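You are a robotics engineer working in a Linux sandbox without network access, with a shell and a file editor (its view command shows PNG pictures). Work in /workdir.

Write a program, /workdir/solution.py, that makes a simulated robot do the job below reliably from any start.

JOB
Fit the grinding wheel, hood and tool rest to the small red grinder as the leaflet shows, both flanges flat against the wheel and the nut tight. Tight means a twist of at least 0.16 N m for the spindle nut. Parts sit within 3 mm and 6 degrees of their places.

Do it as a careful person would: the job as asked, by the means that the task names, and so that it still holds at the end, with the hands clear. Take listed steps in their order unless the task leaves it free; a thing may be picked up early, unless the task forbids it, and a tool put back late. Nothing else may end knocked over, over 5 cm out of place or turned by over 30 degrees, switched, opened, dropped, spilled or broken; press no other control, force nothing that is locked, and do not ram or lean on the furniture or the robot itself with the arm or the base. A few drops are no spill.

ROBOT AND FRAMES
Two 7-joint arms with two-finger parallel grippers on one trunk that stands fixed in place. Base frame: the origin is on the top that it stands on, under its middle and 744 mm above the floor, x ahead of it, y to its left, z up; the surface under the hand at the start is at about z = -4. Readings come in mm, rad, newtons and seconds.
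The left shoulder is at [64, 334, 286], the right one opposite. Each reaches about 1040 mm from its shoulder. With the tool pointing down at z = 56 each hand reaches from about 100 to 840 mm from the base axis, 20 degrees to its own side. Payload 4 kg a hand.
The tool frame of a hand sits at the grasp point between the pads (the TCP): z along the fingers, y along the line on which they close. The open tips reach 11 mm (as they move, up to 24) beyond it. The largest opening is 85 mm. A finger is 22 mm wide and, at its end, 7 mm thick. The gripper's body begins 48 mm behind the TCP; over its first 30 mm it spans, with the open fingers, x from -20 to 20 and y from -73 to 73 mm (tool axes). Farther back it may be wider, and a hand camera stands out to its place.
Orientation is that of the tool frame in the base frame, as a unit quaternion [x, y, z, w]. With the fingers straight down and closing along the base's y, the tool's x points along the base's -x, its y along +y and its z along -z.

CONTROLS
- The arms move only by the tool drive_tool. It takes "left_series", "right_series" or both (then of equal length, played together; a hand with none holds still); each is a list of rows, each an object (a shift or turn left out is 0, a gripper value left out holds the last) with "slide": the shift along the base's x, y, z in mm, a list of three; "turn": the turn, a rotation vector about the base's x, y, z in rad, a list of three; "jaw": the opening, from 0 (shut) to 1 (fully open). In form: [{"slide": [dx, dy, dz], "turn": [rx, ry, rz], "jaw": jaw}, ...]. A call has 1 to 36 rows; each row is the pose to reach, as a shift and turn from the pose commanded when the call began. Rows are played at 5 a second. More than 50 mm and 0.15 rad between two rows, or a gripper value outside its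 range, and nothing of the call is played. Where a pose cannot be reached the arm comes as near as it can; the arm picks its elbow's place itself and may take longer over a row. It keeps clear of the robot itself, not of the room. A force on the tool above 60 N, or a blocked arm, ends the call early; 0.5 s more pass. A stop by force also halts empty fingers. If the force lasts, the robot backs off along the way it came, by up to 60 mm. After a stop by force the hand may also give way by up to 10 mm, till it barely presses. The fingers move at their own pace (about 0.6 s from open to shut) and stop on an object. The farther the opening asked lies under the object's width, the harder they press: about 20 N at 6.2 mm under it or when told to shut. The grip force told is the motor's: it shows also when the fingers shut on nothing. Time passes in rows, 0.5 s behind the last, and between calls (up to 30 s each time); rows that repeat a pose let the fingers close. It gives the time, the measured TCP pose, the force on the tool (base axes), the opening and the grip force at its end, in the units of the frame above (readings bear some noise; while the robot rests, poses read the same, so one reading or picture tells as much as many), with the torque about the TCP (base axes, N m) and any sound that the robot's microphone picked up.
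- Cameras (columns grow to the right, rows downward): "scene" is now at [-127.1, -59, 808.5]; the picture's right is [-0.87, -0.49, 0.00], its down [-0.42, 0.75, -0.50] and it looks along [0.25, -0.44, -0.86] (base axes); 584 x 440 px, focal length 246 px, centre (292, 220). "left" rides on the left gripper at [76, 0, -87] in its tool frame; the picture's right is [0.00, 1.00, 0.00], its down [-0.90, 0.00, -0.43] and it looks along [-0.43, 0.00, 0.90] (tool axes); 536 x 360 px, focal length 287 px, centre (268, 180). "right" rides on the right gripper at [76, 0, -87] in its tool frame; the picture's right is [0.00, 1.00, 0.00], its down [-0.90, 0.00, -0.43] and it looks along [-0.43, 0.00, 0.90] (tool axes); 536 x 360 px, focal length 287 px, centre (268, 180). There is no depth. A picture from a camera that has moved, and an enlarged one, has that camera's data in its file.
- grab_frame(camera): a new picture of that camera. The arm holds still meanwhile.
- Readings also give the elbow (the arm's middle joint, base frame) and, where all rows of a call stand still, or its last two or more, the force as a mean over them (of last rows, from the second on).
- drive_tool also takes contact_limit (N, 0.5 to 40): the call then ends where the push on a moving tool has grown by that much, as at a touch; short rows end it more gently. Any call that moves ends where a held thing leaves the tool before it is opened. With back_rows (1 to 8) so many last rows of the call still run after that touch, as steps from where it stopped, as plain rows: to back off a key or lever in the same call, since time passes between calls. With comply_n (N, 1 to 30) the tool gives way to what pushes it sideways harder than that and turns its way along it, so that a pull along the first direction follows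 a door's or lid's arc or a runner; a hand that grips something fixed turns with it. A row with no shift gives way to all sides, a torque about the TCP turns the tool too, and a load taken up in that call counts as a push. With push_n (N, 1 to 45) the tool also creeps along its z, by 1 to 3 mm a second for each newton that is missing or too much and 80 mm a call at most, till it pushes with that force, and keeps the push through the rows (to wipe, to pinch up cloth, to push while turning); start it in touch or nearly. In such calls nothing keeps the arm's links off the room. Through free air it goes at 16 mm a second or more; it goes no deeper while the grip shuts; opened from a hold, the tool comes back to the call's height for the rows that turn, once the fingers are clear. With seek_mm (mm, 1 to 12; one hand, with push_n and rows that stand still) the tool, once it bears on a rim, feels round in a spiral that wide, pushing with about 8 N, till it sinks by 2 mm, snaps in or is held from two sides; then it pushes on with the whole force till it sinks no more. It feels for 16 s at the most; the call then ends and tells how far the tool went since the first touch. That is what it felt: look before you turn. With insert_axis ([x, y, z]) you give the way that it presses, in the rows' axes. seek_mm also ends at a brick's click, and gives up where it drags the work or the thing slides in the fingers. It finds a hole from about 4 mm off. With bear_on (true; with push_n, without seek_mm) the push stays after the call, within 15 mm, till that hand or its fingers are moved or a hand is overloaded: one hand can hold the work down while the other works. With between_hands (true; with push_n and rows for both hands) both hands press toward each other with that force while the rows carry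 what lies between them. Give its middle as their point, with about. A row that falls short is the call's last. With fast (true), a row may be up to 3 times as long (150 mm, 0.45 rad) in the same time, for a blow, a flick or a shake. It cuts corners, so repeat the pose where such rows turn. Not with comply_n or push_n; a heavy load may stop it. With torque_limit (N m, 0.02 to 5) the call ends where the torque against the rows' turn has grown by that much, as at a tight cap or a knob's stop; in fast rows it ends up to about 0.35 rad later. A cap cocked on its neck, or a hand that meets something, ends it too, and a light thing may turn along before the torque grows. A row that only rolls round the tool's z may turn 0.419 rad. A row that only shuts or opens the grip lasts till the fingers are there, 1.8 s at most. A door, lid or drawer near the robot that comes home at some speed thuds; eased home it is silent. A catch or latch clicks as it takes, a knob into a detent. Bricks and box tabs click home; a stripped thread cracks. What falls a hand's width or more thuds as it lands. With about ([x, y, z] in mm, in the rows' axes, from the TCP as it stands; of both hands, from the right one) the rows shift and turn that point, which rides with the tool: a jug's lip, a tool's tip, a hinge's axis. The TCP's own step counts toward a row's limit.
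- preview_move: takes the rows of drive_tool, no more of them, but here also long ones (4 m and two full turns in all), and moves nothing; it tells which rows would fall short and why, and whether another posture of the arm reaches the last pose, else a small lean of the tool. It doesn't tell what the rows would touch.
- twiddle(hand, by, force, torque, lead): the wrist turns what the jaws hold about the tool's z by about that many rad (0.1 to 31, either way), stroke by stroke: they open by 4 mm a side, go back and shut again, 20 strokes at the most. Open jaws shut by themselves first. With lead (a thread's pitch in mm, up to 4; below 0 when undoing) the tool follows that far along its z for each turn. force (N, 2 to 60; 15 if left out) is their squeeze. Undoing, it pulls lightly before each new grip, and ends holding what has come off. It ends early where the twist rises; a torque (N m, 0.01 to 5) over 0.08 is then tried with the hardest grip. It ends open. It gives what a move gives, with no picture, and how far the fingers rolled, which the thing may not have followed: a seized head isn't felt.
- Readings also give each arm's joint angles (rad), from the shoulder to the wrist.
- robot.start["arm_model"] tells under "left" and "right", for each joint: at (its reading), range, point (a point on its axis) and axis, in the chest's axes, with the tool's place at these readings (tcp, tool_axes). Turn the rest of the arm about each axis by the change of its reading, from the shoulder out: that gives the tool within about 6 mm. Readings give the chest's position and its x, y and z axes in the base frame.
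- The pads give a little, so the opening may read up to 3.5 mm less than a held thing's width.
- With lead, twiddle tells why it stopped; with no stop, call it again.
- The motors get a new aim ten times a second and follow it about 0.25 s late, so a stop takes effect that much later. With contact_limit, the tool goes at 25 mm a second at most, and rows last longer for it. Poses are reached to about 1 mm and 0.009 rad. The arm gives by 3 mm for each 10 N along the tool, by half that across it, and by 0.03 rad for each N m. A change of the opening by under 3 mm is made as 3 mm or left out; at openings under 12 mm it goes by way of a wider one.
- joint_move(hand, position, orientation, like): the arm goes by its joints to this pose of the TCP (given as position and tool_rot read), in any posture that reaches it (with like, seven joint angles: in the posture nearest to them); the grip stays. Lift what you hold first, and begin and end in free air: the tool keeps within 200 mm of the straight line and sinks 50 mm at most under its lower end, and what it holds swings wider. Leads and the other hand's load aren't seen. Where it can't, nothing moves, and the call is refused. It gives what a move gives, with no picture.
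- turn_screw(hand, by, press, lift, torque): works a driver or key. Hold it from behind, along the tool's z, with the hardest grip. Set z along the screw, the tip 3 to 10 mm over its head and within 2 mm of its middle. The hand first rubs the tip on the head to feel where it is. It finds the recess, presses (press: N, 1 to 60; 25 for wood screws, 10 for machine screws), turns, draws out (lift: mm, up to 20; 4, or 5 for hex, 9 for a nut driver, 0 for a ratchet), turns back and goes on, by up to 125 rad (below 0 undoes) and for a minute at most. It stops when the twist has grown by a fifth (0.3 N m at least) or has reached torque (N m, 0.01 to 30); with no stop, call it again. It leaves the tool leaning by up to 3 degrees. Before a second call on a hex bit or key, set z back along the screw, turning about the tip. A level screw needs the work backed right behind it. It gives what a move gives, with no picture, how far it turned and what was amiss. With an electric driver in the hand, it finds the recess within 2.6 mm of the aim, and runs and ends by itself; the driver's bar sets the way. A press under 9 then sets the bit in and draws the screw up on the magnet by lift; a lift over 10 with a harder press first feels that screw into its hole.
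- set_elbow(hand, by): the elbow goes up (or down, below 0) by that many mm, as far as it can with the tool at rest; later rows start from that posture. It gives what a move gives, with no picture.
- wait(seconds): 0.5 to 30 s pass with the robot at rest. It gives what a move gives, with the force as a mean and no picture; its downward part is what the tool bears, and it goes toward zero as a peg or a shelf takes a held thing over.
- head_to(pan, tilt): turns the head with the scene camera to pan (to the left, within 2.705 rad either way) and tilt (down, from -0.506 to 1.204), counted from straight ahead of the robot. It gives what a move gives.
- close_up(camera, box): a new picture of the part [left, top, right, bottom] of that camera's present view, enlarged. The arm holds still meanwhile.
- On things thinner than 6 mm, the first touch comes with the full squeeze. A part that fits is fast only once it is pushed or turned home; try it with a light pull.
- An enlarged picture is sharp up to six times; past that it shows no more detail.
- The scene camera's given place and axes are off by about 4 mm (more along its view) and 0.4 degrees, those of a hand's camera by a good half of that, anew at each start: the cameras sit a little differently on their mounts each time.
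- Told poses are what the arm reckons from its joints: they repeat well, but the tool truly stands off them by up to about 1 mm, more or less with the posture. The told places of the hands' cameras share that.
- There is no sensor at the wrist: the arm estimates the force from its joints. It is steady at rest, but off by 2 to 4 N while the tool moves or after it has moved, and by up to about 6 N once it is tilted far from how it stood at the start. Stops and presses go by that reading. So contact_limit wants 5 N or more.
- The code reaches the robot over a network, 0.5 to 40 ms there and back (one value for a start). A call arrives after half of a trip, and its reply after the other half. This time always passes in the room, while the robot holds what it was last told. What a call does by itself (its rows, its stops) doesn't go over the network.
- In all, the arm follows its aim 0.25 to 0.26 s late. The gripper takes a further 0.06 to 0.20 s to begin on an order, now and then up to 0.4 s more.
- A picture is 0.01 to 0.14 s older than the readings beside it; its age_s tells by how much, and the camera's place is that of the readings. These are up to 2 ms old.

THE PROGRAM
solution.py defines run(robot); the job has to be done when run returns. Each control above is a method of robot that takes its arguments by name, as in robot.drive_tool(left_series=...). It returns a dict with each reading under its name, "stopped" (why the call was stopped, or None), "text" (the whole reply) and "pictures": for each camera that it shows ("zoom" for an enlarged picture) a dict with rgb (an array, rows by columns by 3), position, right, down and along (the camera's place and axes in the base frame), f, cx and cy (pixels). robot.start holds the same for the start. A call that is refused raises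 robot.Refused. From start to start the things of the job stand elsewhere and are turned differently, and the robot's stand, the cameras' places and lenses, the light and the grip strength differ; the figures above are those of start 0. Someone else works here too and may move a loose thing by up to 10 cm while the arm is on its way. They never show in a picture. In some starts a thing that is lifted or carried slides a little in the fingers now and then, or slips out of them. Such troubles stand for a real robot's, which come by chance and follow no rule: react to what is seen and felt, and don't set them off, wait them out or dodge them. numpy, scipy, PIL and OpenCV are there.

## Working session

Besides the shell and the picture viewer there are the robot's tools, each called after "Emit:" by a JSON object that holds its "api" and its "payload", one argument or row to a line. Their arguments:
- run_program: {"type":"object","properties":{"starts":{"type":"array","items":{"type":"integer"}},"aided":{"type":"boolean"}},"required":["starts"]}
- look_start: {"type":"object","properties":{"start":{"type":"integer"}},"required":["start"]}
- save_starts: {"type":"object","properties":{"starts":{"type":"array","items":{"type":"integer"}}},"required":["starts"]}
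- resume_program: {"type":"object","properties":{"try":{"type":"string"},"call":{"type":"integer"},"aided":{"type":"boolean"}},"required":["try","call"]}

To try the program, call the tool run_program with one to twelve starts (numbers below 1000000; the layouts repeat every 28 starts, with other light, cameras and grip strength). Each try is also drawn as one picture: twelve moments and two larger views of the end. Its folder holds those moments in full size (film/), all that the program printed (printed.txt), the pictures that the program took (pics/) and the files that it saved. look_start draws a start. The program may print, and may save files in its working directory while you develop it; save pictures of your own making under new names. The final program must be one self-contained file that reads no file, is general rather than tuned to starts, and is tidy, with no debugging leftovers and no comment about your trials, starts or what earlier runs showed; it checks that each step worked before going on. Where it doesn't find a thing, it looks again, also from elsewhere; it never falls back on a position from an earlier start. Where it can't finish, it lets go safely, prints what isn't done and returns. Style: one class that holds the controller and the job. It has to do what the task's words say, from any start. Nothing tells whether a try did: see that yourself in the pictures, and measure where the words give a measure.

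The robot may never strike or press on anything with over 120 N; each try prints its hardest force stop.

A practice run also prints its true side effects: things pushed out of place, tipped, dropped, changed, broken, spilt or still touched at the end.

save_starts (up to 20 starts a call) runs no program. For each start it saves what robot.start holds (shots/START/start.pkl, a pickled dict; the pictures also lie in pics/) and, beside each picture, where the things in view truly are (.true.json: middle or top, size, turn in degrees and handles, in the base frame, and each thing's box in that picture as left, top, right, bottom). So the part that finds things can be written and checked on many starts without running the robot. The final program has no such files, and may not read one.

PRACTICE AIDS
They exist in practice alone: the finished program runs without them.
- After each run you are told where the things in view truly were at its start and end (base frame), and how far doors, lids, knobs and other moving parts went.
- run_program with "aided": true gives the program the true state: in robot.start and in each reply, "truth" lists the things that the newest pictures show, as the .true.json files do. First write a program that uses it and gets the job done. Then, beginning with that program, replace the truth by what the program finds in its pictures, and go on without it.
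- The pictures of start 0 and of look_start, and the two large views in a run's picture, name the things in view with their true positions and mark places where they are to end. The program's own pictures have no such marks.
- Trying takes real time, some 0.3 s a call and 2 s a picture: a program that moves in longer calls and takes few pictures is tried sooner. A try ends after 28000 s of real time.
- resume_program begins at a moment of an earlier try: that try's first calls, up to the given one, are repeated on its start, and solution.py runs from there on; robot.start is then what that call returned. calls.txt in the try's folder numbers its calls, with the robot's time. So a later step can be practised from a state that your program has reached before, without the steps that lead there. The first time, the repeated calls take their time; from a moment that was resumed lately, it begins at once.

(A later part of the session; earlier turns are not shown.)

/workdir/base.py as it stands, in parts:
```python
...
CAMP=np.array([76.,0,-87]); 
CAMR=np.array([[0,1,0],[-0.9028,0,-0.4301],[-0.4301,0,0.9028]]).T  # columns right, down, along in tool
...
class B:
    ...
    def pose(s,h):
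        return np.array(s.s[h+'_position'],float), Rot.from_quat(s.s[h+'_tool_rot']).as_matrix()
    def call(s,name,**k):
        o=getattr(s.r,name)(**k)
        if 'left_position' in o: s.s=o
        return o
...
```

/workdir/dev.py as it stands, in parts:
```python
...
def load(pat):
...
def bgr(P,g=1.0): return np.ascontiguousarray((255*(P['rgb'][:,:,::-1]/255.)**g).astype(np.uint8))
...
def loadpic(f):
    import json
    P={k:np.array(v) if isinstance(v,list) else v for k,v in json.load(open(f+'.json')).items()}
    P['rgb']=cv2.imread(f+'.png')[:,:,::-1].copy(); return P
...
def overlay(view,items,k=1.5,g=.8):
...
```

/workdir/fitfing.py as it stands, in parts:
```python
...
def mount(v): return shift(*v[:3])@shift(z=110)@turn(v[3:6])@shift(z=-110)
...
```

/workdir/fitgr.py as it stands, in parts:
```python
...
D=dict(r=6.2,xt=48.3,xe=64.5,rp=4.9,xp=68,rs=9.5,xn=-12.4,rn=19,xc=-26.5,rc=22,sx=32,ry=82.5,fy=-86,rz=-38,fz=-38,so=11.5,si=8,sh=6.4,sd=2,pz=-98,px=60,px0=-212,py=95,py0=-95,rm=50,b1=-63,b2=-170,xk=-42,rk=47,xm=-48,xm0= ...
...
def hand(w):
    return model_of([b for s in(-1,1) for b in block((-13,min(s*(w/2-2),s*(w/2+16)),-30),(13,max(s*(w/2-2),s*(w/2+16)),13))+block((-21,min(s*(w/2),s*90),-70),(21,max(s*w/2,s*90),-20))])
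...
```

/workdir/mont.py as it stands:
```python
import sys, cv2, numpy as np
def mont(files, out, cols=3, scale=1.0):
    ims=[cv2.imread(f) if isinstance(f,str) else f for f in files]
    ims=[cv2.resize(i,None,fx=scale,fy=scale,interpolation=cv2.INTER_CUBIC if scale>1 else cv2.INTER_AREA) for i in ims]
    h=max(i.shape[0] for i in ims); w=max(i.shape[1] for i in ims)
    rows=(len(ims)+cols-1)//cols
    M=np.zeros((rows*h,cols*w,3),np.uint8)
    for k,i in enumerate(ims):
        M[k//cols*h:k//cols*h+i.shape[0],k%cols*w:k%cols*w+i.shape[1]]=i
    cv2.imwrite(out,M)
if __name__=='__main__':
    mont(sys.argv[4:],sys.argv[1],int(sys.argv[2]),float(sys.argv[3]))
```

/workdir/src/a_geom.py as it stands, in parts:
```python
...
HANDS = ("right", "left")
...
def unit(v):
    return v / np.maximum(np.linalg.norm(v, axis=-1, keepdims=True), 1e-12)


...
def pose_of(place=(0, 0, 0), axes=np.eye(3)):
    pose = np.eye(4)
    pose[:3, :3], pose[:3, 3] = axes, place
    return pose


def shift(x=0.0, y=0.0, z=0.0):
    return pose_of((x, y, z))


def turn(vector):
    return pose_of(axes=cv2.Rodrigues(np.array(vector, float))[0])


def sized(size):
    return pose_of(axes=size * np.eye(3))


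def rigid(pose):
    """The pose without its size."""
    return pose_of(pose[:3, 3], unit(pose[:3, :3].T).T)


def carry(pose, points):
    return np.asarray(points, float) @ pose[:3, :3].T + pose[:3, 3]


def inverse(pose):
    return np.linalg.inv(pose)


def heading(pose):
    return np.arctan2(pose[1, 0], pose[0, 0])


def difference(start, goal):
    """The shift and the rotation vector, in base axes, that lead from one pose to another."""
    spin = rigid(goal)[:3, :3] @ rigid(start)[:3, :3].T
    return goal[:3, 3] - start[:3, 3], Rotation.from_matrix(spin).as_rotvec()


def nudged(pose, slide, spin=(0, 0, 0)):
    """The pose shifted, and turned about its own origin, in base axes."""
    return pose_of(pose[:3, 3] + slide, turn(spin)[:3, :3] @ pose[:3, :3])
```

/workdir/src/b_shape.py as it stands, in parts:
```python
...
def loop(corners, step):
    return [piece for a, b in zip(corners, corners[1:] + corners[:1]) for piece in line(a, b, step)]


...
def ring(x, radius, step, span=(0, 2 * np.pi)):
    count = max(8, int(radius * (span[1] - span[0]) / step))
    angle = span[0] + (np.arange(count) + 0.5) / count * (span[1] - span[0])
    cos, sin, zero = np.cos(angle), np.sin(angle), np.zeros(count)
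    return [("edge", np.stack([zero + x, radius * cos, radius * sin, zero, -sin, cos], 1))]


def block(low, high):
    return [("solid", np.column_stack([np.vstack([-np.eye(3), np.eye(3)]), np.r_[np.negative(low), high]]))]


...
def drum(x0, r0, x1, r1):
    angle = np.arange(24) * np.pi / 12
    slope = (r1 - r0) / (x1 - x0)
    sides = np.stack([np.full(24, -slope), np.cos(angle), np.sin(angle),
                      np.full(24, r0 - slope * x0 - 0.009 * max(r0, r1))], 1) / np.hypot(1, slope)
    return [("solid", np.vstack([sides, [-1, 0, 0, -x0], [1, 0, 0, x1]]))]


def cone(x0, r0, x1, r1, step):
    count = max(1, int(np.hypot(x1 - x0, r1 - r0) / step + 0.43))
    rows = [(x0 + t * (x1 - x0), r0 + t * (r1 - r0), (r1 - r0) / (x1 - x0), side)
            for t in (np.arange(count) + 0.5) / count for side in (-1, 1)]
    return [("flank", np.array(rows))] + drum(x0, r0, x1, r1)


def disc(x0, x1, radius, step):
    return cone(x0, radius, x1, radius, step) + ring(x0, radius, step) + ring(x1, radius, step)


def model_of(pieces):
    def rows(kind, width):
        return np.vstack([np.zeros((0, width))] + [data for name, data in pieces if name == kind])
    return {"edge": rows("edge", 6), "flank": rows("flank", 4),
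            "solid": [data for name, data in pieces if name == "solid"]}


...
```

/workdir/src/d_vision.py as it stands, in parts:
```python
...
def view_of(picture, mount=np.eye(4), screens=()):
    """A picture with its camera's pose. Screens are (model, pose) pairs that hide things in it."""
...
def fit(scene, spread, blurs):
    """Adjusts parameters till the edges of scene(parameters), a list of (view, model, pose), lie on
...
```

View /workdir/tmp/m.png

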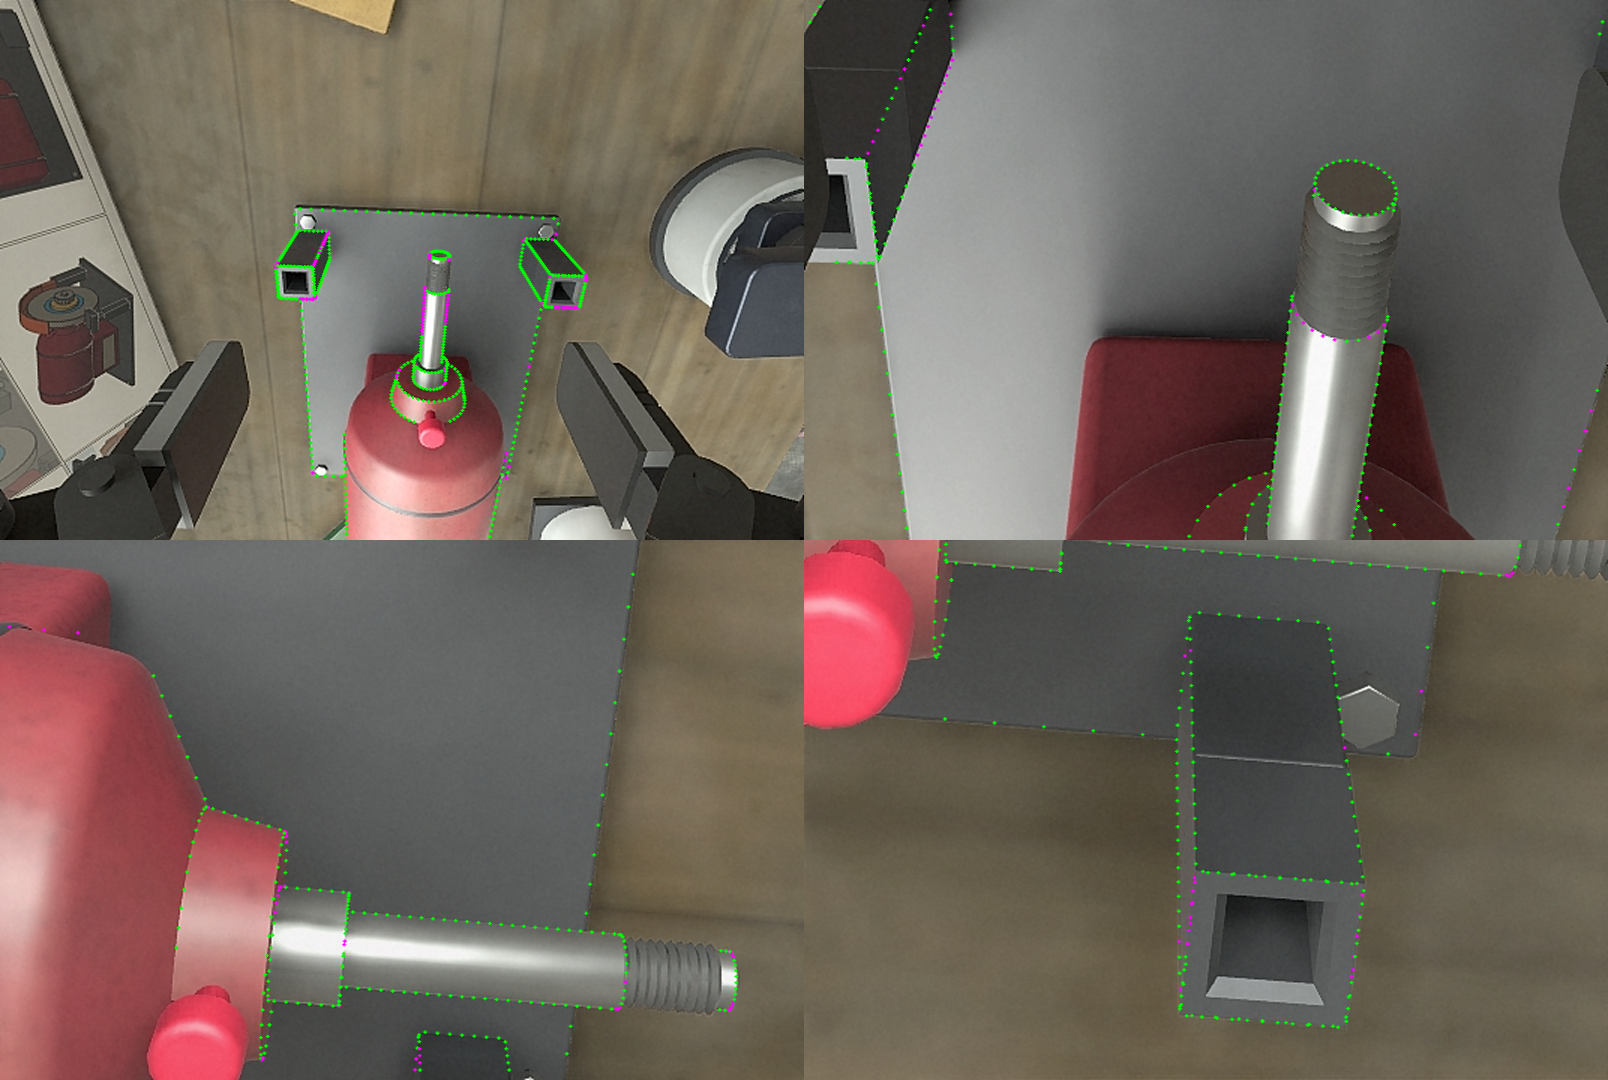

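```bash
cd /workdir; cat > fitrk.py <<'E'
from dev import *
from fitfing import mount
from fitgr import hand
from base import CAMP,CAMR
m0=np.array([-.67,.54,5.45,.001,.0048,-.007])
def V6(n):
    P=loadpic(glob.glob('runs/006_start8/pics/%03d_*.png'%n)[0][:-4]); v=view_of(P)
    return view_of(P,mount(m0),[(hand(85),v['camera']@inverse(pose_of(CAMP,CAMR)))])
def dimfit(V,build,D,T0,sp,groups,blurs=[2,1.5,1,.7,.5,.3,.2,.1,.1],ds=.4):
    K=list(D); ng=max(groups)
    def scene(x):
        M=model_of(build(type('d',(),{k:D[k]+v for k,v in zip(K,x[6:])}))); T=T0@shift(*x[:3])@turn(x[3:6])
        off=np.r_[0,0,0,x[6+len(K):]].reshape(-1,3)
        return [(dict(v,camera=nudged(v['camera'],off[g])),M,T) for v,g in zip(V,groups)]
    n=6+len(K)+3*ng
    x0,c=fit(lambda x:scene(np.r_[x,np.zeros(n-6)]),sp,blurs[:4]); x0=np.r_[x0,np.zeros(n-6)]
    x,c=fitd(lambda x:scene(x+x0),sp+[ds]*len(K)+[.3]*3*ng,blurs[3:]); x+=x0
    T=scene(x)[0][2]
    print(T[:3,3],np.degrees(heading(T)).round(1),np.degrees(x[3:5]),{k:round(float(D[k]+v),2) for k,v in zip(K,x[6:])},x[6+len(K):],c[:,0]/(c[:,1]+1))
    return [overlay(v,[(m,p)],1.1) for v,m,p in scene(x)]
if __name__=='__main__':
    at=lambda p,yaw=-110: shift(*p)@turn([0,0,np.radians(yaw)])@sized(.967)
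    sp=[2,2,2,1e-6,.03,.03]; ims=[]
    def pocket(d):
        return square_rect(d.px,d.py,d.pz)+square_rect(d.px,d.py,d.pb)+block((-d.px,-d.py,d.pb),(d.px,d.py,d.pz))
    def square_rect(a,b,z): return loop([(a,b,z),(-a,b,z),(-a,-b,z),(a,-b,z)],2)
    ims+=dimfit([V6(8),V6(17)],lambda d:disc(-d.h,d.h,d.r,1.2)+ring(-d.h,d.b,1.2)+ring(d.h,d.b,1.2)+pocket(d),dict(h=6.7,r=11.3,b=6.8,px=11.3,py=14,pz=-5.5,pb=-12),at([278,-172,12]),sp,[0,1])
    ims+=dimfit([V6(10),V6(19)],lambda d:disc(-d.c,d.c,d.r,1.2)+ring(-d.h,d.b,1.2)+ring(d.h,d.b,1.2)+ring(-d.h,d.e,1.2)+ring(d.h,d.e,1.2)+drum(-d.h,d.e,d.h,d.e)+pocket(d),dict(h=7.6,c=6.9,e=9,r=9.7,b=7,px=12.3,py=12.3,pz=-5,pb=-10.3),at([248,-253,10]),sp,[0,1])
    ims+=dimfit([V6(9),V6(18),V6(8)],lambda d:disc(-d.t,0,d.r,1.5)+disc(-d.h,-d.t,d.e,1.5)+ring(0,d.b,1.2)+[(k,r+[d.o,0,0,0,0,0] if k=='edge' else np.c_[r[:,:3],r[:,3]+r[:,0]*d.o]) for k,r in pocket(d)],dict(t=6,h=10,e=12,r=23.8,b=7,o=-5,px=9.5,py=24,pz=-14,pb=-24.5),at([264,-210,24])@shift(5),sp,[0,1,0])
    ims+=dimfit([V6(12),V6(11)],lambda d:cone(-d.c,d.r,d.c,d.r,1.2)+ring(-d.h,d.b,1.2)+ring(-d.h,d.e,1.2)+ring(d.c,d.r,1.2)+pocket(d),dict(h=6.5,c=5.5,e=16,r=16.8,b=6.5,px=11,py=18,pz=-9,pb=-17),at([217,-340,17]),sp,[0,0])
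    mont(ims,'tmp/m.png',3)
E
python3 fitrk.py
```

```text
[ 278.45 -171.44   11.5 ] -109.8 [-0.   -0.66] {'h': 6.74, 'r': 11.52, 'b': 7.32, 'px': 11.3, 'py': 14.04, 'pz': -6.72, 'pb': -10.96} [-0.21 -0.14 -0.22] [0.87 0.89]
[ 248.66 -253.88   10.32] -109.5 [-0.    0.31] {'h': 7.6, 'c': 7.81, 'e': 9.0, 'r': 9.79, 'b': 7.0, 'px': 12.14, 'py': 12.64, 'pz': -5.66, 'pb': -9.95} [-0.44 -0.31 -0.36] [0.81 0.72]
[ 262.8  -215.04   23.46] -109.7 [-0.   -0.14] {'t': 5.1, 'h': 10.05, 'e': 12.15, 'r': 24.03, 'b': 7.28, 'o': -4.04, 'px': 8.54, 'py': 23.99, 'pz': -13.96, 'pb': -23.71} [-0.4  -0.55 -0.5 ] [0.83 0.86 0.26]
[ 217.06 -340.16   18.67] -109.5 [-0.    2.43] {'h': 7.01, 'c': 4.58, 'e': 15.76, 'r': 16.87, 'b': 6.25, 'px': 11.08, 'py': 18.13, 'pz': -10.37, 'pb': -16.1} [] [0.76 0.75]
```

View /workdir/tmp/m.png

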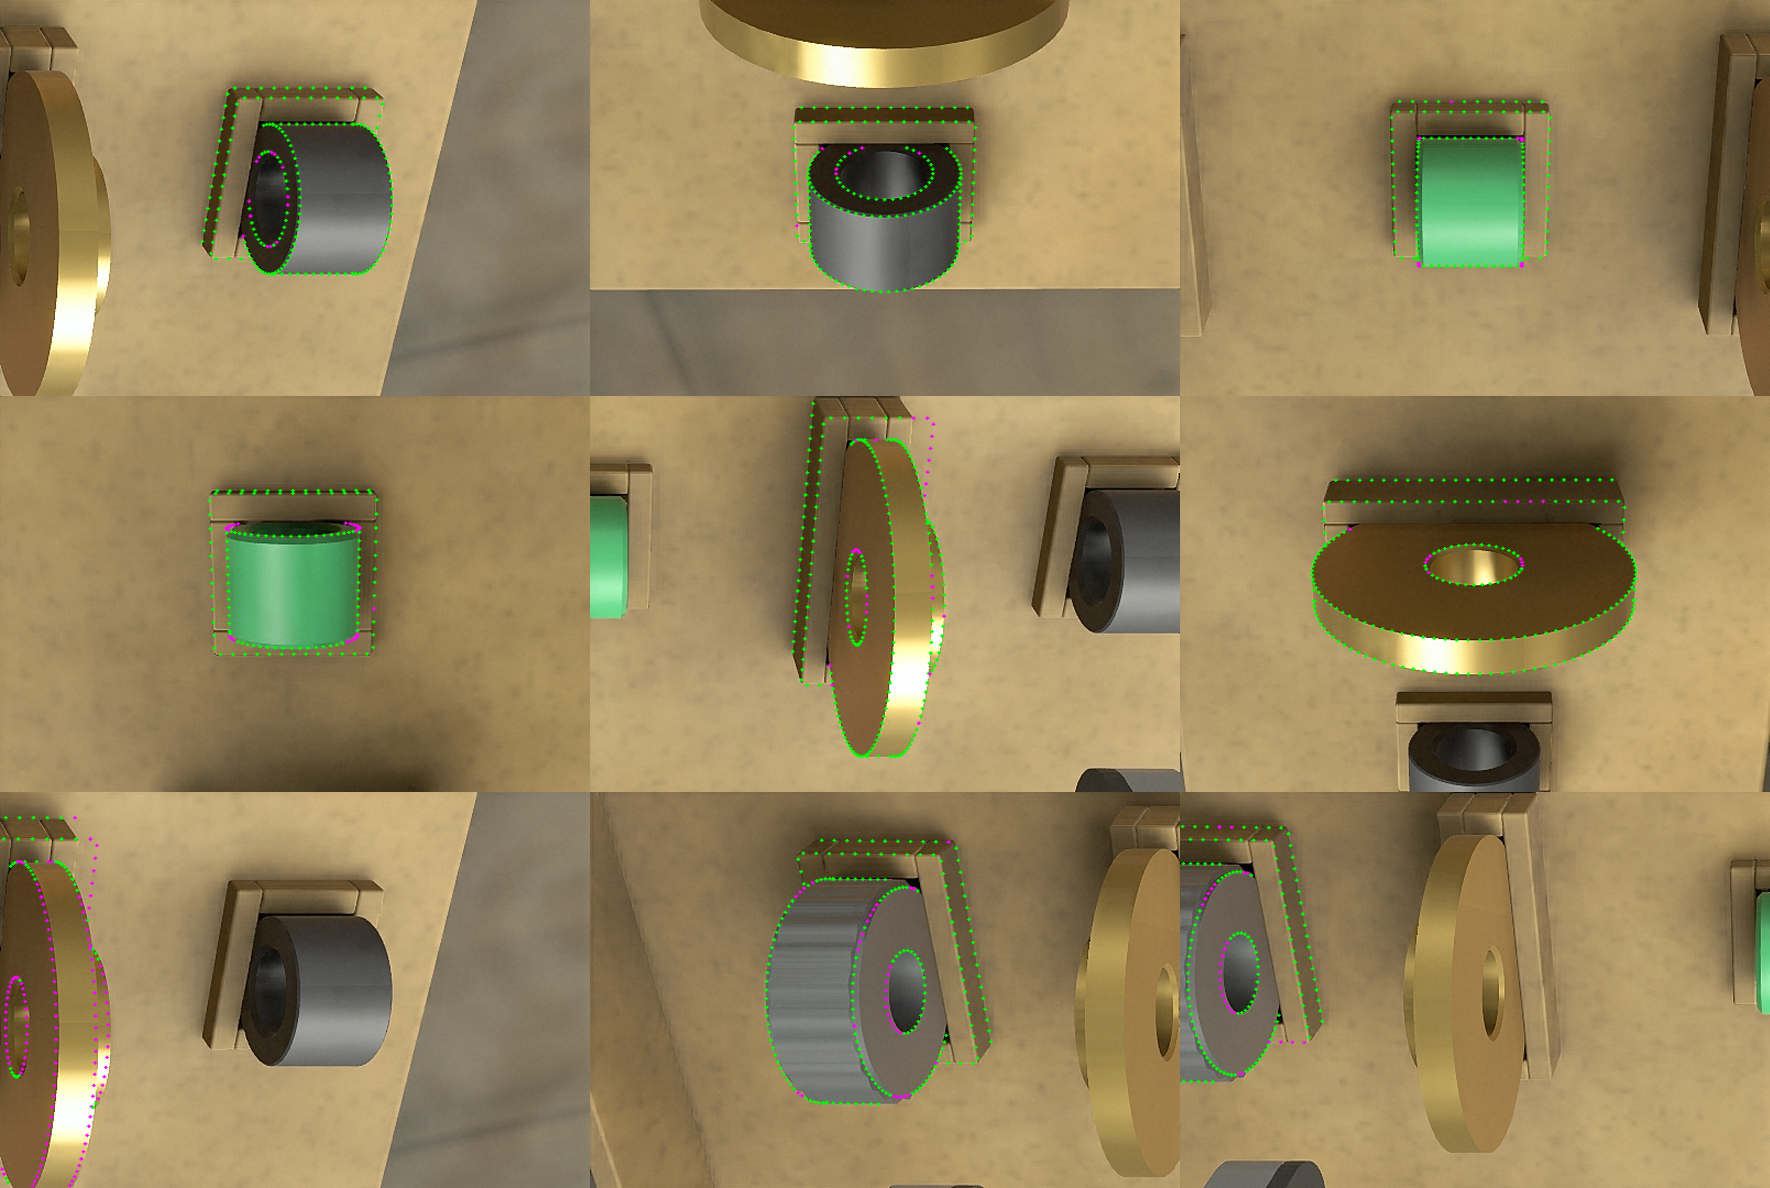

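```bash
cd /workdir
python3 - <<'E'
from dev import *
for s in (0,8):
  st=pickle.load(open(f'shots/{s}/start.pkl','rb'))
  for h in HANDS:
    m=st['arm_model'][h]; T=np.eye(4); print(h)
    for a,p,q in zip(m['axis'],m['point'],m['at']):
        print(carry(T,p).round(1),(T[:3,:3]@a).round(3),end=' | ')
        T=T@shift(*p)@turn(-q*np.array(a))@shift(*np.negative(p))
    print(carry(T,m['tcp']),(T[:3,:3]@np.array(m['tool_axes']).T).round(2).tolist())
E
```

```text
right
[  60.  -330.  -128.3] [0. 0. 1.] | [  60.  -335.3    0. ] [0. 1. 0.] | [  60.  -341.8  210.4] [-0. -0. -1.] | [  60.  -335.4  420.8] [0. 1. 0.] | [  60.  -329.   629.3] [ 0.  0. -1.] | [  60.  -328.8  735.1] [0. 1. 0.] | [  60.  -328.7  902.6] [ 0.  0. -1.] | [  60.02 -328.64 1044.65] [[-1.0, -0.0, -0.0], [0.0, -1.0, -0.0], [-0.0, -0.0, 1.0]]
left
[  60.   330.  -128.3] [ 0.  0. -1.] | [ 60.  335.4   0. ] [0. 1. 0.] | [ 59.9 341.7 210.4] [-0.  0.  1.] | [ 59.9 335.4 420.8] [ 0.  1. -0.] | [ 59.9 329.1 629.2] [-0. -0.  1.] | [ 59.9 328.8 735.2] [0. 1. 0.] | [ 60.  328.7 902.7] [ 0. -0.  1.] | [  60.04  328.68 1044.71] [[-1.0, -0.0, 0.0], [0.0, -1.0, -0.0], [0.0, -0.0, 1.0]]
right
[  60.  -330.  -128.3] [0. 0. 1.] | [  60.1 -335.4    0. ] [0. 1. 0.] | [  60.  -341.8  210.3] [-0. -0. -1.] | [  60.  -335.4  420.7] [-0.  1. -0.] | [  60.  -329.   629.2] [-0. -0. -1.] | [  60.1 -328.8  735.1] [ 0.  1. -0.] | [  60.1 -328.6  902.5] [-0. -0. -1.] | [  60.16 -328.63 1044.61] [[-1.0, -0.0, 0.0], [0.0, -1.0, 0.0], [0.0, 0.0, 1.0]]
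left
[  60.   330.  -128.3] [ 0.  0. -1.] | [ 60.  335.4   0. ] [0. 1. 0.] | [ 60.  341.7 210.4] [-0.  0.  1.] | [ 59.9 335.4 420.8] [-0.  1.  0.] | [ 59.9 329.  629.3] [ 0. -0.  1.] | [ 59.9 328.8 735.2] [0. 1. 0.] | [ 60.  328.6 902.6] [-0.  0.  1.] | [  60.02  328.61 1044.74] [[-1.0, -0.0, -0.0], [0.0, -1.0, 0.0], [-0.0, 0.0, 1.0]]
```

```bash
cd /workdir; cat > ex1.py <<'E'
def run(robot):
    b=B(robot)
    np.set_printoptions(suppress=True,precision=1,linewidth=160)
    p,R=b.pose('right'); cp=p.copy(); cR=R.copy()
    def rows(tag,L,**k):
        nonlocal cp,cR
        b.call('drive_tool',right_series=[dict(slide=list(map(float,d)),turn=list(map(float,w))) for d,w in L],**k)
        cp=cp+L[-1][0]; cR=Rot.from_rotvec(L[-1][1]).as_matrix()@cR
        q,Q=b.pose('right'); s=f"{tag} {q-cp} {Rot.from_matrix(Q@cR.T).as_rotvec()*1000}"
        b.call('wait',seconds=.5); q,Q=b.pose('right'); print(s,q-cp,Rot.from_matrix(Q@cR.T).as_rotvec()*1000)
    rg=np.random.default_rng(0); O=np.zeros(3)
    for a,w in [(0,0),(3,0),(3,.025),(6,.05)]:
        for i in range(7):
            d=rg.uniform(-.7,.7,3); t=rg.uniform(-.006,.006,3)
            rows(f'a{a} w{w}',[(d+a,t+w),(d+a,t+w),(d,t)])
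E
cat base.py ex1.py > solution.py
```

```text
(no output)
```

Emit:
{"api": "run_program", "payload": {
  "starts": [8]
}}

```text
start 8: the program ran to its end; ended at 61 s after 56 calls; force stops 0; side effects: none; picture: runs/009_start8/film.png
truly, at the start (base frame, mm): spacer collar middle [278.0, -172.0, 12.0], turned -20.0 degrees; wheel flange middle [264.0, -210.0, 24.0], turned 160.0 degrees; reducing bush middle [248.0, -253.0, 10.0], turned -20.0 degrees; grinding wheel middle [199.0, -390.0, 61.0], turned -20.0 degrees; wheel flange middle [231.0, -301.0, 24.0], turned -20.0 degrees; tool rest middle [282.0, 304.0, 30.0], turned 147.0 degrees; wheel hood middle [256.0, 396.0, 61.0], turned -131.0 degrees; spindle nut middle [217.0, -340.0, 17.0], turned -20.0 degrees; leaflet middle [520.0, 21.0, 121.0], turned -87.0 degrees; wheel rack middle [237.0, -285.0, 7.0], turned -110.0 degrees; peg holder middle [267.0, 317.0, 8.0], turned -131.0 degrees
truly, at the end (base frame, mm): spacer collar middle [278.0, -172.0, 12.0], turned -20.0 degrees; wheel flange middle [264.0, -210.0, 24.0], turned 160.0 degrees; reducing bush middle [248.0, -253.0, 10.0], turned -20.0 degrees; grinding wheel middle [199.0, -390.0, 61.0], turned -20.0 degrees; wheel flange middle [231.0, -301.0, 24.0], turned -20.0 degrees; tool rest middle [282.0, 304.0, 30.0], turned 147.0 degrees; wheel hood middle [256.0, 396.0, 61.0], turned -131.0 degrees; spindle nut middle [217.0, -340.0, 17.0], turned -20.0 degrees; leaflet middle [520.0, 21.0, 121.0], turned -87.0 degrees; wheel rack middle [237.0, -285.0, 7.0], turned -110.0 degrees; peg holder middle [267.0, 317.0, 8.0], turned -131.0 degrees
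a0 w0 [0.1 0.2 0. ] [-0.2  4.2  1. ] [0.3 0.4 0. ] [-0.2  4.2  1. ]
a0 w0 [ 0.1  0.4 -0. ] [0.6 2.4 1. ] [0.2 0.4 0.1] [0.6 2.4 1. ]
a0 w0 [-0.3  0.1 -0.3] [ 4.5 -1.9  0.5] [-0.3  0.1 -0.3] [ 4.5 -1.9  0.5]
a0 w0 [0.  0.3 0.3] [-1.   2.1 -1.2] [0.  0.3 0.3] [-1.   2.1 -1.2]
a0 w0 [-0.1  0.3 -0.4] [ 1.2  1.8 -3.1] [-0.1  0.3 -0.4] [ 1.2  1.8 -3.1]
a0 w0 [-0.4  0.5  0.1] [-1.4  1.5 -0.8] [-0.4  0.5  0.1] [-1.4  1.5 -0.8]
a0 w0 [-0.4 -0.1 -0.5] [0.3 0.7 1.3] [-0.4 -0.1 -0.5] [0.3 0.7 1.3]
a3 w0 [ 0.2  0.2 -0.6] [-4.4  3.9 -0.2] [ 0.3  0.4 -0.4] [-4.4  3.9 -0.2]
a3 w0 [ 0.1 -0.3  0.4] [-1.3 -0.6  5.1] [ 0.3 -0.1  0.5] [-1.3 -0.6  5.1]
a3 w0 [ 0.  -0.1  0. ] [-4.9  2.7  2.5] [0.2 0.1 0.1] [-4.9  2.7  2.5]
a3 w0 [ 0.2 -0.2 -0.5] [-5.9  5.1  0.4] [ 0.4 -0.1 -0.3] [-5.9  5.1  0.4]
a3 w0 [-0.  -0.  -0.6] [-1.1  1.5  3.3] [ 0.1  0.1 -0.6] [-1.1  3.5  3.3]
a3 w0 [-0.   0.2 -0.2] [-0.2  2.1 -2.6] [0.2 0.3 0. ] [-0.2  2.1 -2.6]
a3 w0 [-0.2 -0.4 -0.7] [-0.1  1.7  1.9] [-0.1 -0.3 -0.6] [-0.1 -0.3  1.9]
a3 w0.025 [ 0.2 -0.1  0.1] [2.7 2.4 1.1] [ 0.2 -0.1  0.1] [ 2.7  2.4 -0.9]
a3 w0.025 [ 0.1 -0.3  0. ] [ 0.3  4.6 -0.3] [ 0.1 -0.1  0.1] [-1.7  4.6  1.7]
a3 w0.025 [ 0.3 -0.   0.2] [2.5 4.9 2.8] [0.4 0.1 0.2] [4.4 6.9 2.8]
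a3 w0.025 [ 0.1 -0.1 -0.5] [ 0.   1.5 -0.3] [ 0.2  0.1 -0.3] [ 0.   1.5 -0.3]
a3 w0.025 [ 0.2 -0.2  0.2] [3.6 2.9 3.5] [ 0.5 -0.4 -0. ] [5.6 2.9 3.5]
a3 w0.025 [ 0.1 -0.4 -0.6] [ 0.8 -1.2  2.8] [ 0.2 -0.5 -0.5] [ 0.8 -1.2  2.8]
a3 w0.025 [ 0.3 -0.2 -0.1] [0.  3.7 5.9] [ 0.2 -0.1 -0. ] [0.  5.7 5.9]
a6 w0.05 [-0.3  0.2 -0.3] [2.6 2.7 3.2] [-0.   0.1 -0.4] [2.6 2.7 3.2]
a6 w0.05 [0.5 0.1 0.1] [-0.4 -1.2 -2.3] [0.5 0.  0.1] [-0.4 -1.2 -0.3]
a6 w0.05 [-0.2  0.3  0.1] [-3.6  2.7  0. ] [-0.  -0.1  0.1] [-1.6  2.7  2. ]
a6 w0.05 [ 0.3  0.1 -0.6] [-1.3  3.7  6. ] [ 0.3  0.2 -0.3] [-1.3  3.7  6. ]
a6 w0.05 [ 0.1 -0.3 -0.2] [2.8 0.4 1.5] [ 0.1 -0.3 -0.3] [2.8 2.4 1.5]
a6 w0.05 [-0.  -0.2 -0. ] [0.1 3.8 4.4] [-0.  -0.1  0.2] [0.1 3.8 6.4]
a6 w0.05 [0.1 0.5 0.4] [ 0.5 -1.4  4.1] [-0.2  0.1  0.1] [ 2.5 -1.4  4.1]
```

```bash
cd /workdir; head -10 runs/009_start8/printed.txt
```

```text
a0 w0 [0.1 0.2 0. ] [-0.2  4.2  1. ] [0.3 0.4 0. ] [-0.2  4.2  1. ]
a0 w0 [ 0.1  0.4 -0. ] [0.6 2.4 1. ] [0.2 0.4 0.1] [0.6 2.4 1. ]
a0 w0 [-0.3  0.1 -0.3] [ 4.5 -1.9  0.5] [-0.3  0.1 -0.3] [ 4.5 -1.9  0.5]
a0 w0 [0.  0.3 0.3] [-1.   2.1 -1.2] [0.  0.3 0.3] [-1.   2.1 -1.2]
a0 w0 [-0.1  0.3 -0.4] [ 1.2  1.8 -3.1] [-0.1  0.3 -0.4] [ 1.2  1.8 -3.1]
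a0 w0 [-0.4  0.5  0.1] [-1.4  1.5 -0.8] [-0.4  0.5  0.1] [-1.4  1.5 -0.8]
a0 w0 [-0.4 -0.1 -0.5] [0.3 0.7 1.3] [-0.4 -0.1 -0.5] [0.3 0.7 1.3]
a3 w0 [ 0.2  0.2 -0.6] [-4.4  3.9 -0.2] [ 0.3  0.4 -0.4] [-4.4  3.9 -0.2]
a3 w0 [ 0.1 -0.3  0.4] [-1.3 -0.6  5.1] [ 0.3 -0.1  0.5] [-1.3 -0.6  5.1]
a3 w0 [ 0.  -0.1  0. ] [-4.9  2.7  2.5] [0.2 0.1 0.1] [-4.9  2.7  2.5]
```

```bash
cd /workdir; cat > src/e_arm.py <<'E'
# ---------------------------------------------------------------- the arms

UPPER_ARM, FOREARM, HAND = 420.8, 314.3, 309.6
ROLL_SIGN = {"right": np.array([1, 1, -1, 1, -1, 1, -1]), "left": np.array([-1, 1, 1, 1, 1, 1, 1])}
SWIVELS = np.linspace(-1.2, 1.2, 17)


def tip_reach(width):
    """How far the finger tips stand beyond the TCP at this opening."""
    return np.sqrt(57.5 ** 2 - (width / 2 - 5.7) ** 2) - 33.4


def roll_bend_roll(axes):
    return np.stack([np.arctan2(axes[..., 1, 2], axes[..., 0, 2]), np.arccos(axes[..., 2, 2].clip(-1, 1)),
                     np.arctan2(axes[..., 2, 1], -axes[..., 2, 0])], -1)


def solve_arm(hand, shoulder, tools):
    """Joint angles and elbows by tool pose and swivel of the elbow, and the wrists by tool pose."""
    wrists = tools[:, :3, 3] - HAND * tools[:, :3, 2]
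    span = np.linalg.norm(wrists - shoulder, axis=1).clip(110, UPPER_ARM + FOREARM - 0.01)[:, None, None]
    out = unit(wrists - shoulder)[:, None]
    side = unit(np.cross(Z, out))
    along = (UPPER_ARM ** 2 - FOREARM ** 2 + span ** 2) / (2 * span)
    bow = np.cos(SWIVELS)[:, None] * np.cross(out, side) + np.sin(SWIVELS)[:, None] * side
    elbows = shoulder + along * out + np.sqrt(UPPER_ARM ** 2 - along ** 2) * bow
    upper, fore = unit(elbows - shoulder), unit(wrists[:, None] - elbows)
    hinge = unit(np.cross(upper, fore))
    wrist_axes = np.stack([np.cross(hinge, fore), hinge, fore], -2) @ (tools[:, None, :3, :3] * [-1, -1, 1])
    joints = np.concatenate([roll_bend_roll(np.stack([np.cross(hinge, upper), hinge, upper], -1)),
                             np.arccos((upper * fore).sum(-1, keepdims=True).clip(-1, 1)),
                             roll_bend_roll(wrist_axes)], -1)
    return joints * ROLL_SIGN[hand], elbows, wrists


E
cat > ex2.py <<'E'
import pickle
np.set_printoptions(suppress=True,precision=2,linewidth=160)
DOWN=turn([np.pi,0,0])
class J:
    def __init__(s,r):
        s.r=r; s.s=r.start; s.aim={h:s.tool(h) for h in HANDS}; s.n=0
        s.sh={'right':np.array([60,-330,286.]),'left':np.array([60,330,286.])}; s.F=np.eye(4)
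    def tool(s,h): return pose_of(s.s[h+'_position'],Rotation.from_quat(s.s[h+'_tool_rot']).as_matrix())
    def call(s,name,**k):
        o=getattr(s.r,name)(**k)
        if 'left_position' in o: s.s=o
        return o
    def log(s,h,tag):
        o=s.s; d,w=difference(s.aim[h],s.tool(h)); R=s.F[:3,:3].T
        extra={k:v for k,v in o.items() if not k.startswith(('left','right','chest','head')) and k not in('text','pictures','truth','time_s','stopped')}
        print(tag,o['time_s'],'at',carry(inverse(s.F),s.tool(h)[:3,3]).round(1),'e',(R@d).round(1),(R@w*1000).round(),'F',(R@o[h+'_contact_force']).round(1),'T',R@o[h+'_torque'],'w',o[h+'_gripper_width'],o[h+'_finger_force'],o['stopped'] or '',extra or '')
    def path(s,h,poses,tag='',jaw=None,**k):
        rows=[]
        for p in poses:
            d,w=difference(s.aim[h],p); rows.append(dict(slide=d.tolist(),turn=w.tolist(),**({} if jaw is None else {'jaw':jaw/85})))
        o=s.call('drive_tool',**{h+'_series':rows},**k); s.aim[h]=rigid(poses[-1]); 
        if tag or o['stopped'] or np.linalg.norm(difference(s.aim[h],s.tool(h))[0])>2.5: s.log(h,tag)
        if o['stopped']: s.aim[h]=s.tool(h)
        return o
    def move(s,h,T,tag='',step=45,**k):
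        d,w=difference(s.aim[h],T); n=int(max(1,np.ceil(np.linalg.norm(d)/step),np.ceil(np.linalg.norm(w)/.14)))
        return s.path(h,[nudged(s.aim[h],d*(i+1)/n,w*(i+1)/n) for i in range(n)],tag,**k)
    def jaw(s,h,w,tag=''):
        s.call('drive_tool',**{h+'_series':[dict(jaw=w/85)]})
        if tag: s.log(h,tag)
    def jm(s,h,T):
        q=solve_arm(h,s.sh[h],T[None])[0][0,8]
        o=s.call('joint_move',hand=h,position=T[:3,3].tolist(),orientation=Rotation.from_matrix(T[:3,:3]).as_quat().tolist(),like=q.tolist()); s.aim[h]=T
        print('jm',q,o[h+'_joint angles'])
    def snap(s,c,tag,box=None):
        o=s.call('grab_frame',camera=c) if box is None else s.call('close_up',camera=c,box=[int(b) for b in box])
        P=dict(o['pictures'][c if box is None else 'zoom']); P['png']=cv2.imencode('.png',P.pop('rgb'))[1]
        P.update(cam=c,tag=tag,box=box,state={k:v for k,v in s.s.items() if k not in('pictures','text','arm_model')})
        pickle.dump(P,open('s%03d_%s.pkl'%(s.n,tag),'wb')); s.n+=1
        return o
G=shift(218.4,34.2,87.2)@turn([0,0,np.radians(-94.86)]); k=.967
at=lambda p: shift(*p)@turn([0,0,np.radians(-109.7)])
E
cat > ex1.py <<'E'
def run(robot):
    j=J(robot); h='right'; j.F=G
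    j.move('left',nudged(j.aim['left'],[0,300,50]))
    j.jm(h,at([278,-171,200])@DOWN)
    def ringjob(name,p,dia,off,over,roll,xend,half):
        g=shift(off)@DOWN@shift(z=over-tip_reach(dia)); T=at(p)@turn([roll,0,0])@g
        j.move(h,nudged(T,[0,0,130]),jaw=dia+10); j.move(h,nudged(T,[0,0,20])); j.move(h,T,name+' down',contact_limit=8)
        j.jaw(h,0,'grip'); j.move(h,nudged(T,[0,0,20]),'lift',step=10); j.move(h,nudged(T,[0,0,130]))
        j.move(h,G@shift(67.3*k+half+20,0,40)@g);j.move(h,G@shift(67.3*k+half+6)@g,'pre'); j.snap(h,name,[148,160,388,320])
        j.move(h,G@shift(xend-3)@g,'in',step=3,contact_limit=12); j.snap(h,name,[148,160,388,320])
        j.jaw(h,dia+10,'open'); j.move(h,nudged(j.aim[h],[0,0,80]))
    ringjob('collar',[278.4,-171.5,11.5],22.3,0,4.5,0,6.5,6.5)
    ringjob('fl1',[263.6,-212.8,23.5],46.4,0,9,.05,21*k,8)
    ringjob('bush',[248.5,-253.9,10.3],19,5,3.0,.17,31.5*k,8)
    g=shift(z=40)@DOWN@turn([0,0,-np.pi/2])@shift(z=-tip_reach(15)+12); T=at([199,-390,61])@turn([-.3,0,0])@g
    print(T[:3,0],T[:3,2])
    j.move(h,nudged(T,[0,0,130]),jaw=40); j.snap(h,'wheel');j.move(h,nudged(T,[0,0,50])); j.snap(h,'wheel'); j.move(h,T,'wheel down',contact_limit=8)
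    j.jaw(h,0,'grip'); j.move(h,nudged(T,[0,0,30]),'lift',step=10); j.move(h,nudged(T,[0,0,110]))
    j.move(h,G@shift(95,0,80)@g);j.move(h,G@shift(80)@g,'pre'); j.snap(h,'wheel'); j.snap('scene','wheel',[240,200,340,275])
    j.move(h,G@shift(31.5*k-3)@g,'in',step=3,contact_limit=12); j.snap(h,'wheel')
    j.jaw(h,26,'open'); j.move(h,nudged(j.aim[h],[0,0,80]));  j.snap('scene','wheel',[240,200,340,275])
    ringjob('fl2',[231.8,-298.9,23.5],46.4,9.5,9,-.3,42*k,3)
    j.snap('scene','end',[240,200,340,275])
E
sed -i 's/9,.05,21/9,-.05,21/; s/3.0,.17,/3.0,-.17,/' ex1.py
cat src/a_geom.py src/e_arm.py ex2.py ex1.py > solution.py
```

```text
(no output)
```

Emit:
{"api": "run_program", "payload": {
  "starts": [8]
}}

```text
start 8: the program ran to its end; ended at 113 s after 72 calls; force stops 0; side effects: none; picture: runs/010_start8/film.png
truly, at the start (base frame, mm): spacer collar middle [278.0, -172.0, 12.0], turned -20.0 degrees; wheel flange middle [264.0, -210.0, 24.0], turned 160.0 degrees; reducing bush middle [248.0, -253.0, 10.0], turned -20.0 degrees; grinding wheel middle [199.0, -390.0, 61.0], turned -20.0 degrees; wheel flange middle [231.0, -301.0, 24.0], turned -20.0 degrees; tool rest middle [282.0, 304.0, 30.0], turned 147.0 degrees; wheel hood middle [256.0, 396.0, 61.0], turned -131.0 degrees; spindle nut middle [217.0, -340.0, 17.0], turned -20.0 degrees; leaflet middle [520.0, 21.0, 121.0], turned -87.0 degrees; wheel rack middle [237.0, -285.0, 7.0], turned -110.0 degrees; peg holder middle [267.0, 317.0, 8.0], turned -131.0 degrees
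truly, at the end (base frame, mm): 
[-2. -0.  1.] F [-0.4 -2.1  0.5] T [0.31 0.1  0.03] w 18.4 35.8  
pre 65.5 at [84.4 -0.5 20.4] e [ 0.4 -0.5 -0.6] [-4. -2. -1.] F [ 1.5 -1.   0. ] T [0.32 0.41 0.02] w 18.4 35.9  
in 67.4 at [74.9  0.1 21.4] e [42.4  0.1  0.4] [ 0. -6. -1.] F [-0.4  1.   2.4] T [-0.12  0.2   0.1 ] w 18.4 35.4 stopped in row 7 (right hand): the force on the tool changed by as much as was asked; the commanded pose now lies on the row's line, as far along as the tool got {'stopped in row 7 (right hand)': "the force on the tool changed by as much as was asked; the commanded pose now lies on the row's line, as far along as the tool got"}
open 68.5 at [75.7  0.4 21.4] e [0.9 0.3 0. ] [0. 0. 0.] F [-1.4  1.5  1.2] T [-0.28  0.07  0.12] w 29.6 0.1  
[ 0.9  -0.32 -0.3 ] [-0.28  0.1  -0.96]
wheel down 77.5 at [428.9  31.6  23.1] e [ 0.6  0.2 -0.4] [-3.  5.  2.] F [ 0.2 -1.8  1.8] T [0.38 0.17 0.04] w 40.4 0.1  
grip 78.6 at [428.9  31.6  23.1] e [ 0.6  0.2 -0.4] [-3.  5. -0.] F [ 0.3 -1.9  1.9] T [0.4  0.2  0.02] w 15.6 36.0  
lift 79.9 at [429.5  31.1  53.2] e [ 1.2 -0.4 -0.3] [-3.  5. -0.] F [ 1.6 -1.1 -3.6] T [0.16 0.23 0.12] w 15.6 35.2  
pre 84.0 at [80.8  0.9 51.5] e [ 0.8  0.9 -0.6] [-6. -0. -1.] F [ 1.4 -1.6 -2.4] T [0.39 0.42 0.33] w 15.6 36.0  
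in 88.2 at [29.6  0.6 51.2] e [ 2.1  0.6 -0.9] [-8. -4. -1.] F [ 3.3 -0.  -2.3] T [0.04 0.26 0.08] w 15.6 35.6  
open 89.5 at [28.7  0.4 51.6] e [ 1.2  0.4 -0.5] [-6.  4. -3.] F [ 0.5  0.4 -0.1] T [0.   0.23 0.1 ] w 26.4 0.1  
fl2 down 96.5 at [341.8  43.2 -52.4] e [ 0.9  0.5 -0.5] [-0.  7.  1.] F [ 0.  -0.5  1.4] T [0.11 0.22 0.36] w 56.4 0.1  
grip 102.0 at [342.   44.8 -52.2] e [ 1.1  2.2 -0.3] [5. 7. 2.] F [-0.9  2.8  1.2] T [0.17 0.38 0.16] w 48.0 35.8  
lift 103.5 at [341.9  43.5 -32.4] e [ 1.1  0.9 -0.5] [-4.  4. -0.] F [-0.3 -0.7  2. ] T [0.23 0.06 0.2 ] w 45.6 35.7  
pre 108.1 at [83.9  0.6 12.3] e [ 0.4  0.6 -0.1] [-0.  6.  7.] F [ 0.7 -1.   0. ] T [0.34 0.42 0.05] w 45.6 35.2  
in 110.0 at [75.2 -0.  11.8] e [28.1 -0.  -0.6] [ 0. -0.  1.] F [ 1.1 -0.6  0.4] T [0.17 0.42 0.18] w 45.6 35.6 stopped in row 7 (right hand): the force on the tool changed by as much as was asked; the commanded pose now lies on the row's line, as far along as the tool got {'stopped in row 7 (right hand)': "the force on the tool changed by as much as was asked; the commanded pose now lies on the row's line, as far along as the tool got"}
open 111.8 at [76.5 -0.2 11.5] e [ 1.3 -0.2 -0.3] [0. 0. 0.] F [ 1.3 -0.7  1.4] T [0.17 0.52 0.21] w 56.8 0.2
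```

```bash
cd /workdir; head -22 runs/010_start8/printed.txt
```

```text
jm [ 0.63  0.06  0.    2.19 -0.    0.9  -2.54] [0.557, 0.061, -0.073, 2.183, 0.009, 0.899, -2.55]
collar down 23.0 at [200.1  77.3 -56.6] e [ 0.2  0.1 -0.2] [-1.  4.  0.] F [ 1.2 -1.3  3.1] T [0.27 0.38 0.13] w 32.4 0.1  
grip 24.1 at [200.2  77.2 -56.5] e [ 0.3  0.  -0.1] [-1.  2.  0.] F [ 1.6 -1.1  3.2] T [0.25 0.42 0.11] w 22.0 35.8  
lift 25.1 at [200.2  77.  -35.8] e [ 0.3 -0.2  0.6] [-1.  4.  1.] F [-0.1 -2.2  2.6] T [0.44 0.05 0.08] w 22.0 35.5  
pre 29.0 at [79.   0.4 19.4] e [1.4 0.4 0.1] [ 2. -4.  1.] F [-0.2 -1.5  1.1] T [0.12 0.18 0.24] w 22.0 35.8  
in 34.6 at [ 5.8  0.6 19.4] e [2.3 0.6 0.1] [ 2. -4. -1.] F [ 4.4 -2.   2.8] T [ 0.52  0.4  -0.05] w 22.0 35.8  
open 36.7 at [ 5.  -0.3 19. ] e [ 1.5 -0.3 -0.3] [1. 4. 1.] F [ 0.3 -1.9  1.7] T [0.43 0.45 0.07] w 32.8 0.0  
fl1 down 42.0 at [242.7  66.1 -51.5] e [ 0.2 -0.5 -0.2] [ 1. -0. -0.] F [ 0.2 -2.9  2.6] T [0.6  0.26 0.25] w 56.8 0.0  
grip 43.4 at [242.8  65.9 -51.5] e [ 0.3 -0.7 -0.2] [ 1. -0. -0.] F [ 0.3 -2.9  2.8] T [0.6  0.27 0.24] w 46.0 35.5  
lift 44.3 at [242.7  66.5 -31.2] e [ 0.3 -0.1  0.1] [ 1. -0. -0.] F [ 0.6 -1.1 -0.2] T [0.07 0.28 0.09] w 46.0 36.1  
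pre 47.7 at [79.3  0.1 12.2] e [ 0.2  0.1 -0.2] [-1. -1.  1.] F [0.9 0.3 0.8] T [0.09 0.46 0.28] w 46.0 35.4  
in 52.5 at [20.2  0.3 12.8] e [2.9 0.3 0.4] [-2. -9. -1.] F [7.3 1.2 4.6] T [0.3  0.42 0.28] w 46.0 36.1  
open 54.3 at [20.2  0.3 12.8] e [2.9 0.3 0.4] [-2. -9. -1.] F [ 1.8 -1.8  1.9] T [0.27 0.52 0.28] w 57.2 0.0  
bush down 59.9 at [290.2  56.2 -56.3] e [-0.1 -0.4 -0.1] [-4. -2.  3.] F [-0.8 -1.3  2.2] T [ 0.36  0.14 -0.1 ] w 29.2 0.1  
grip 60.9 at [290.2  56.2 -56.2] e [-0.1 -0.4  0. ] [-4. -2.  3.] F [-0.5 -1.2  2.5] T [ 0.4   0.16 -0.08] w 18.4 36.1  
lift 61.8 at [290.2  56.3 -35.9] e [-0.1 -0.3  0.3] [-2. -0.  1.] F [-0.4 -2.1  0.5] T [0.31 0.1  0.03] w 18.4 35.8  
pre 65.5 at [84.4 -0.5 20.4] e [ 0.4 -0.5 -0.6] [-4. -2. -1.] F [ 1.5 -1.   0. ] T [0.32 0.41 0.02] w 18.4 35.9  
in 67.4 at [74.9  0.1 21.4] e [42.4  0.1  0.4] [ 0. -6. -1.] F [-0.4  1.   2.4] T [-0.12  0.2   0.1 ] w 18.4 35.4 stopped in row 7 (right hand): the force on the tool changed by as much as was asked; the commanded pose now lies on the row's line, as far along as the tool got {'stopped in row 7 (right hand)': "the force on the tool changed by as much as was asked; the commanded pose now lies on the row's line, as far along as the tool got"}
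open 68.5 at [75.7  0.4 21.4] e [0.9 0.3 0. ] [0. 0. 0.] F [-1.4  1.5  1.2] T [-0.28  0.07  0.12] w 29.6 0.1  
[ 0.9  -0.32 -0.3 ] [-0.28  0.1  -0.96]
wheel down 77.5 at [428.9  31.6  23.1] e [ 0.6  0.2 -0.4] [-3.  5.  2.] F [ 0.2 -1.8  1.8] T [0.38 0.17 0.04] w 40.4 0.1  
grip 78.6 at [428.9  31.6  23.1] e [ 0.6  0.2 -0.4] [-3.  5. -0.] F [ 0.3 -1.9  1.9] T [0.4  0.2  0.02] w 15.6 36.0  
```

```bash
cd /workdir; cat > show.py <<'E'
import sys
from dev import *
L=load(f'runs/{int(sys.argv[1]):03d}_*/s*.pkl'); idx=eval(sys.argv[2]) if len(sys.argv)>2 else range(len(L))
mont([cv2.resize(bgr(L[i],.8),(536,360) if L[i]['cam']!='scene' else (478,360),interpolation=cv2.INTER_AREA) for i in idx],'tmp/m.png',3,1)
E
python3 show.py 10 "[0,1,2,3,4,5,6,9,10]"
```

```text
(no output)
```

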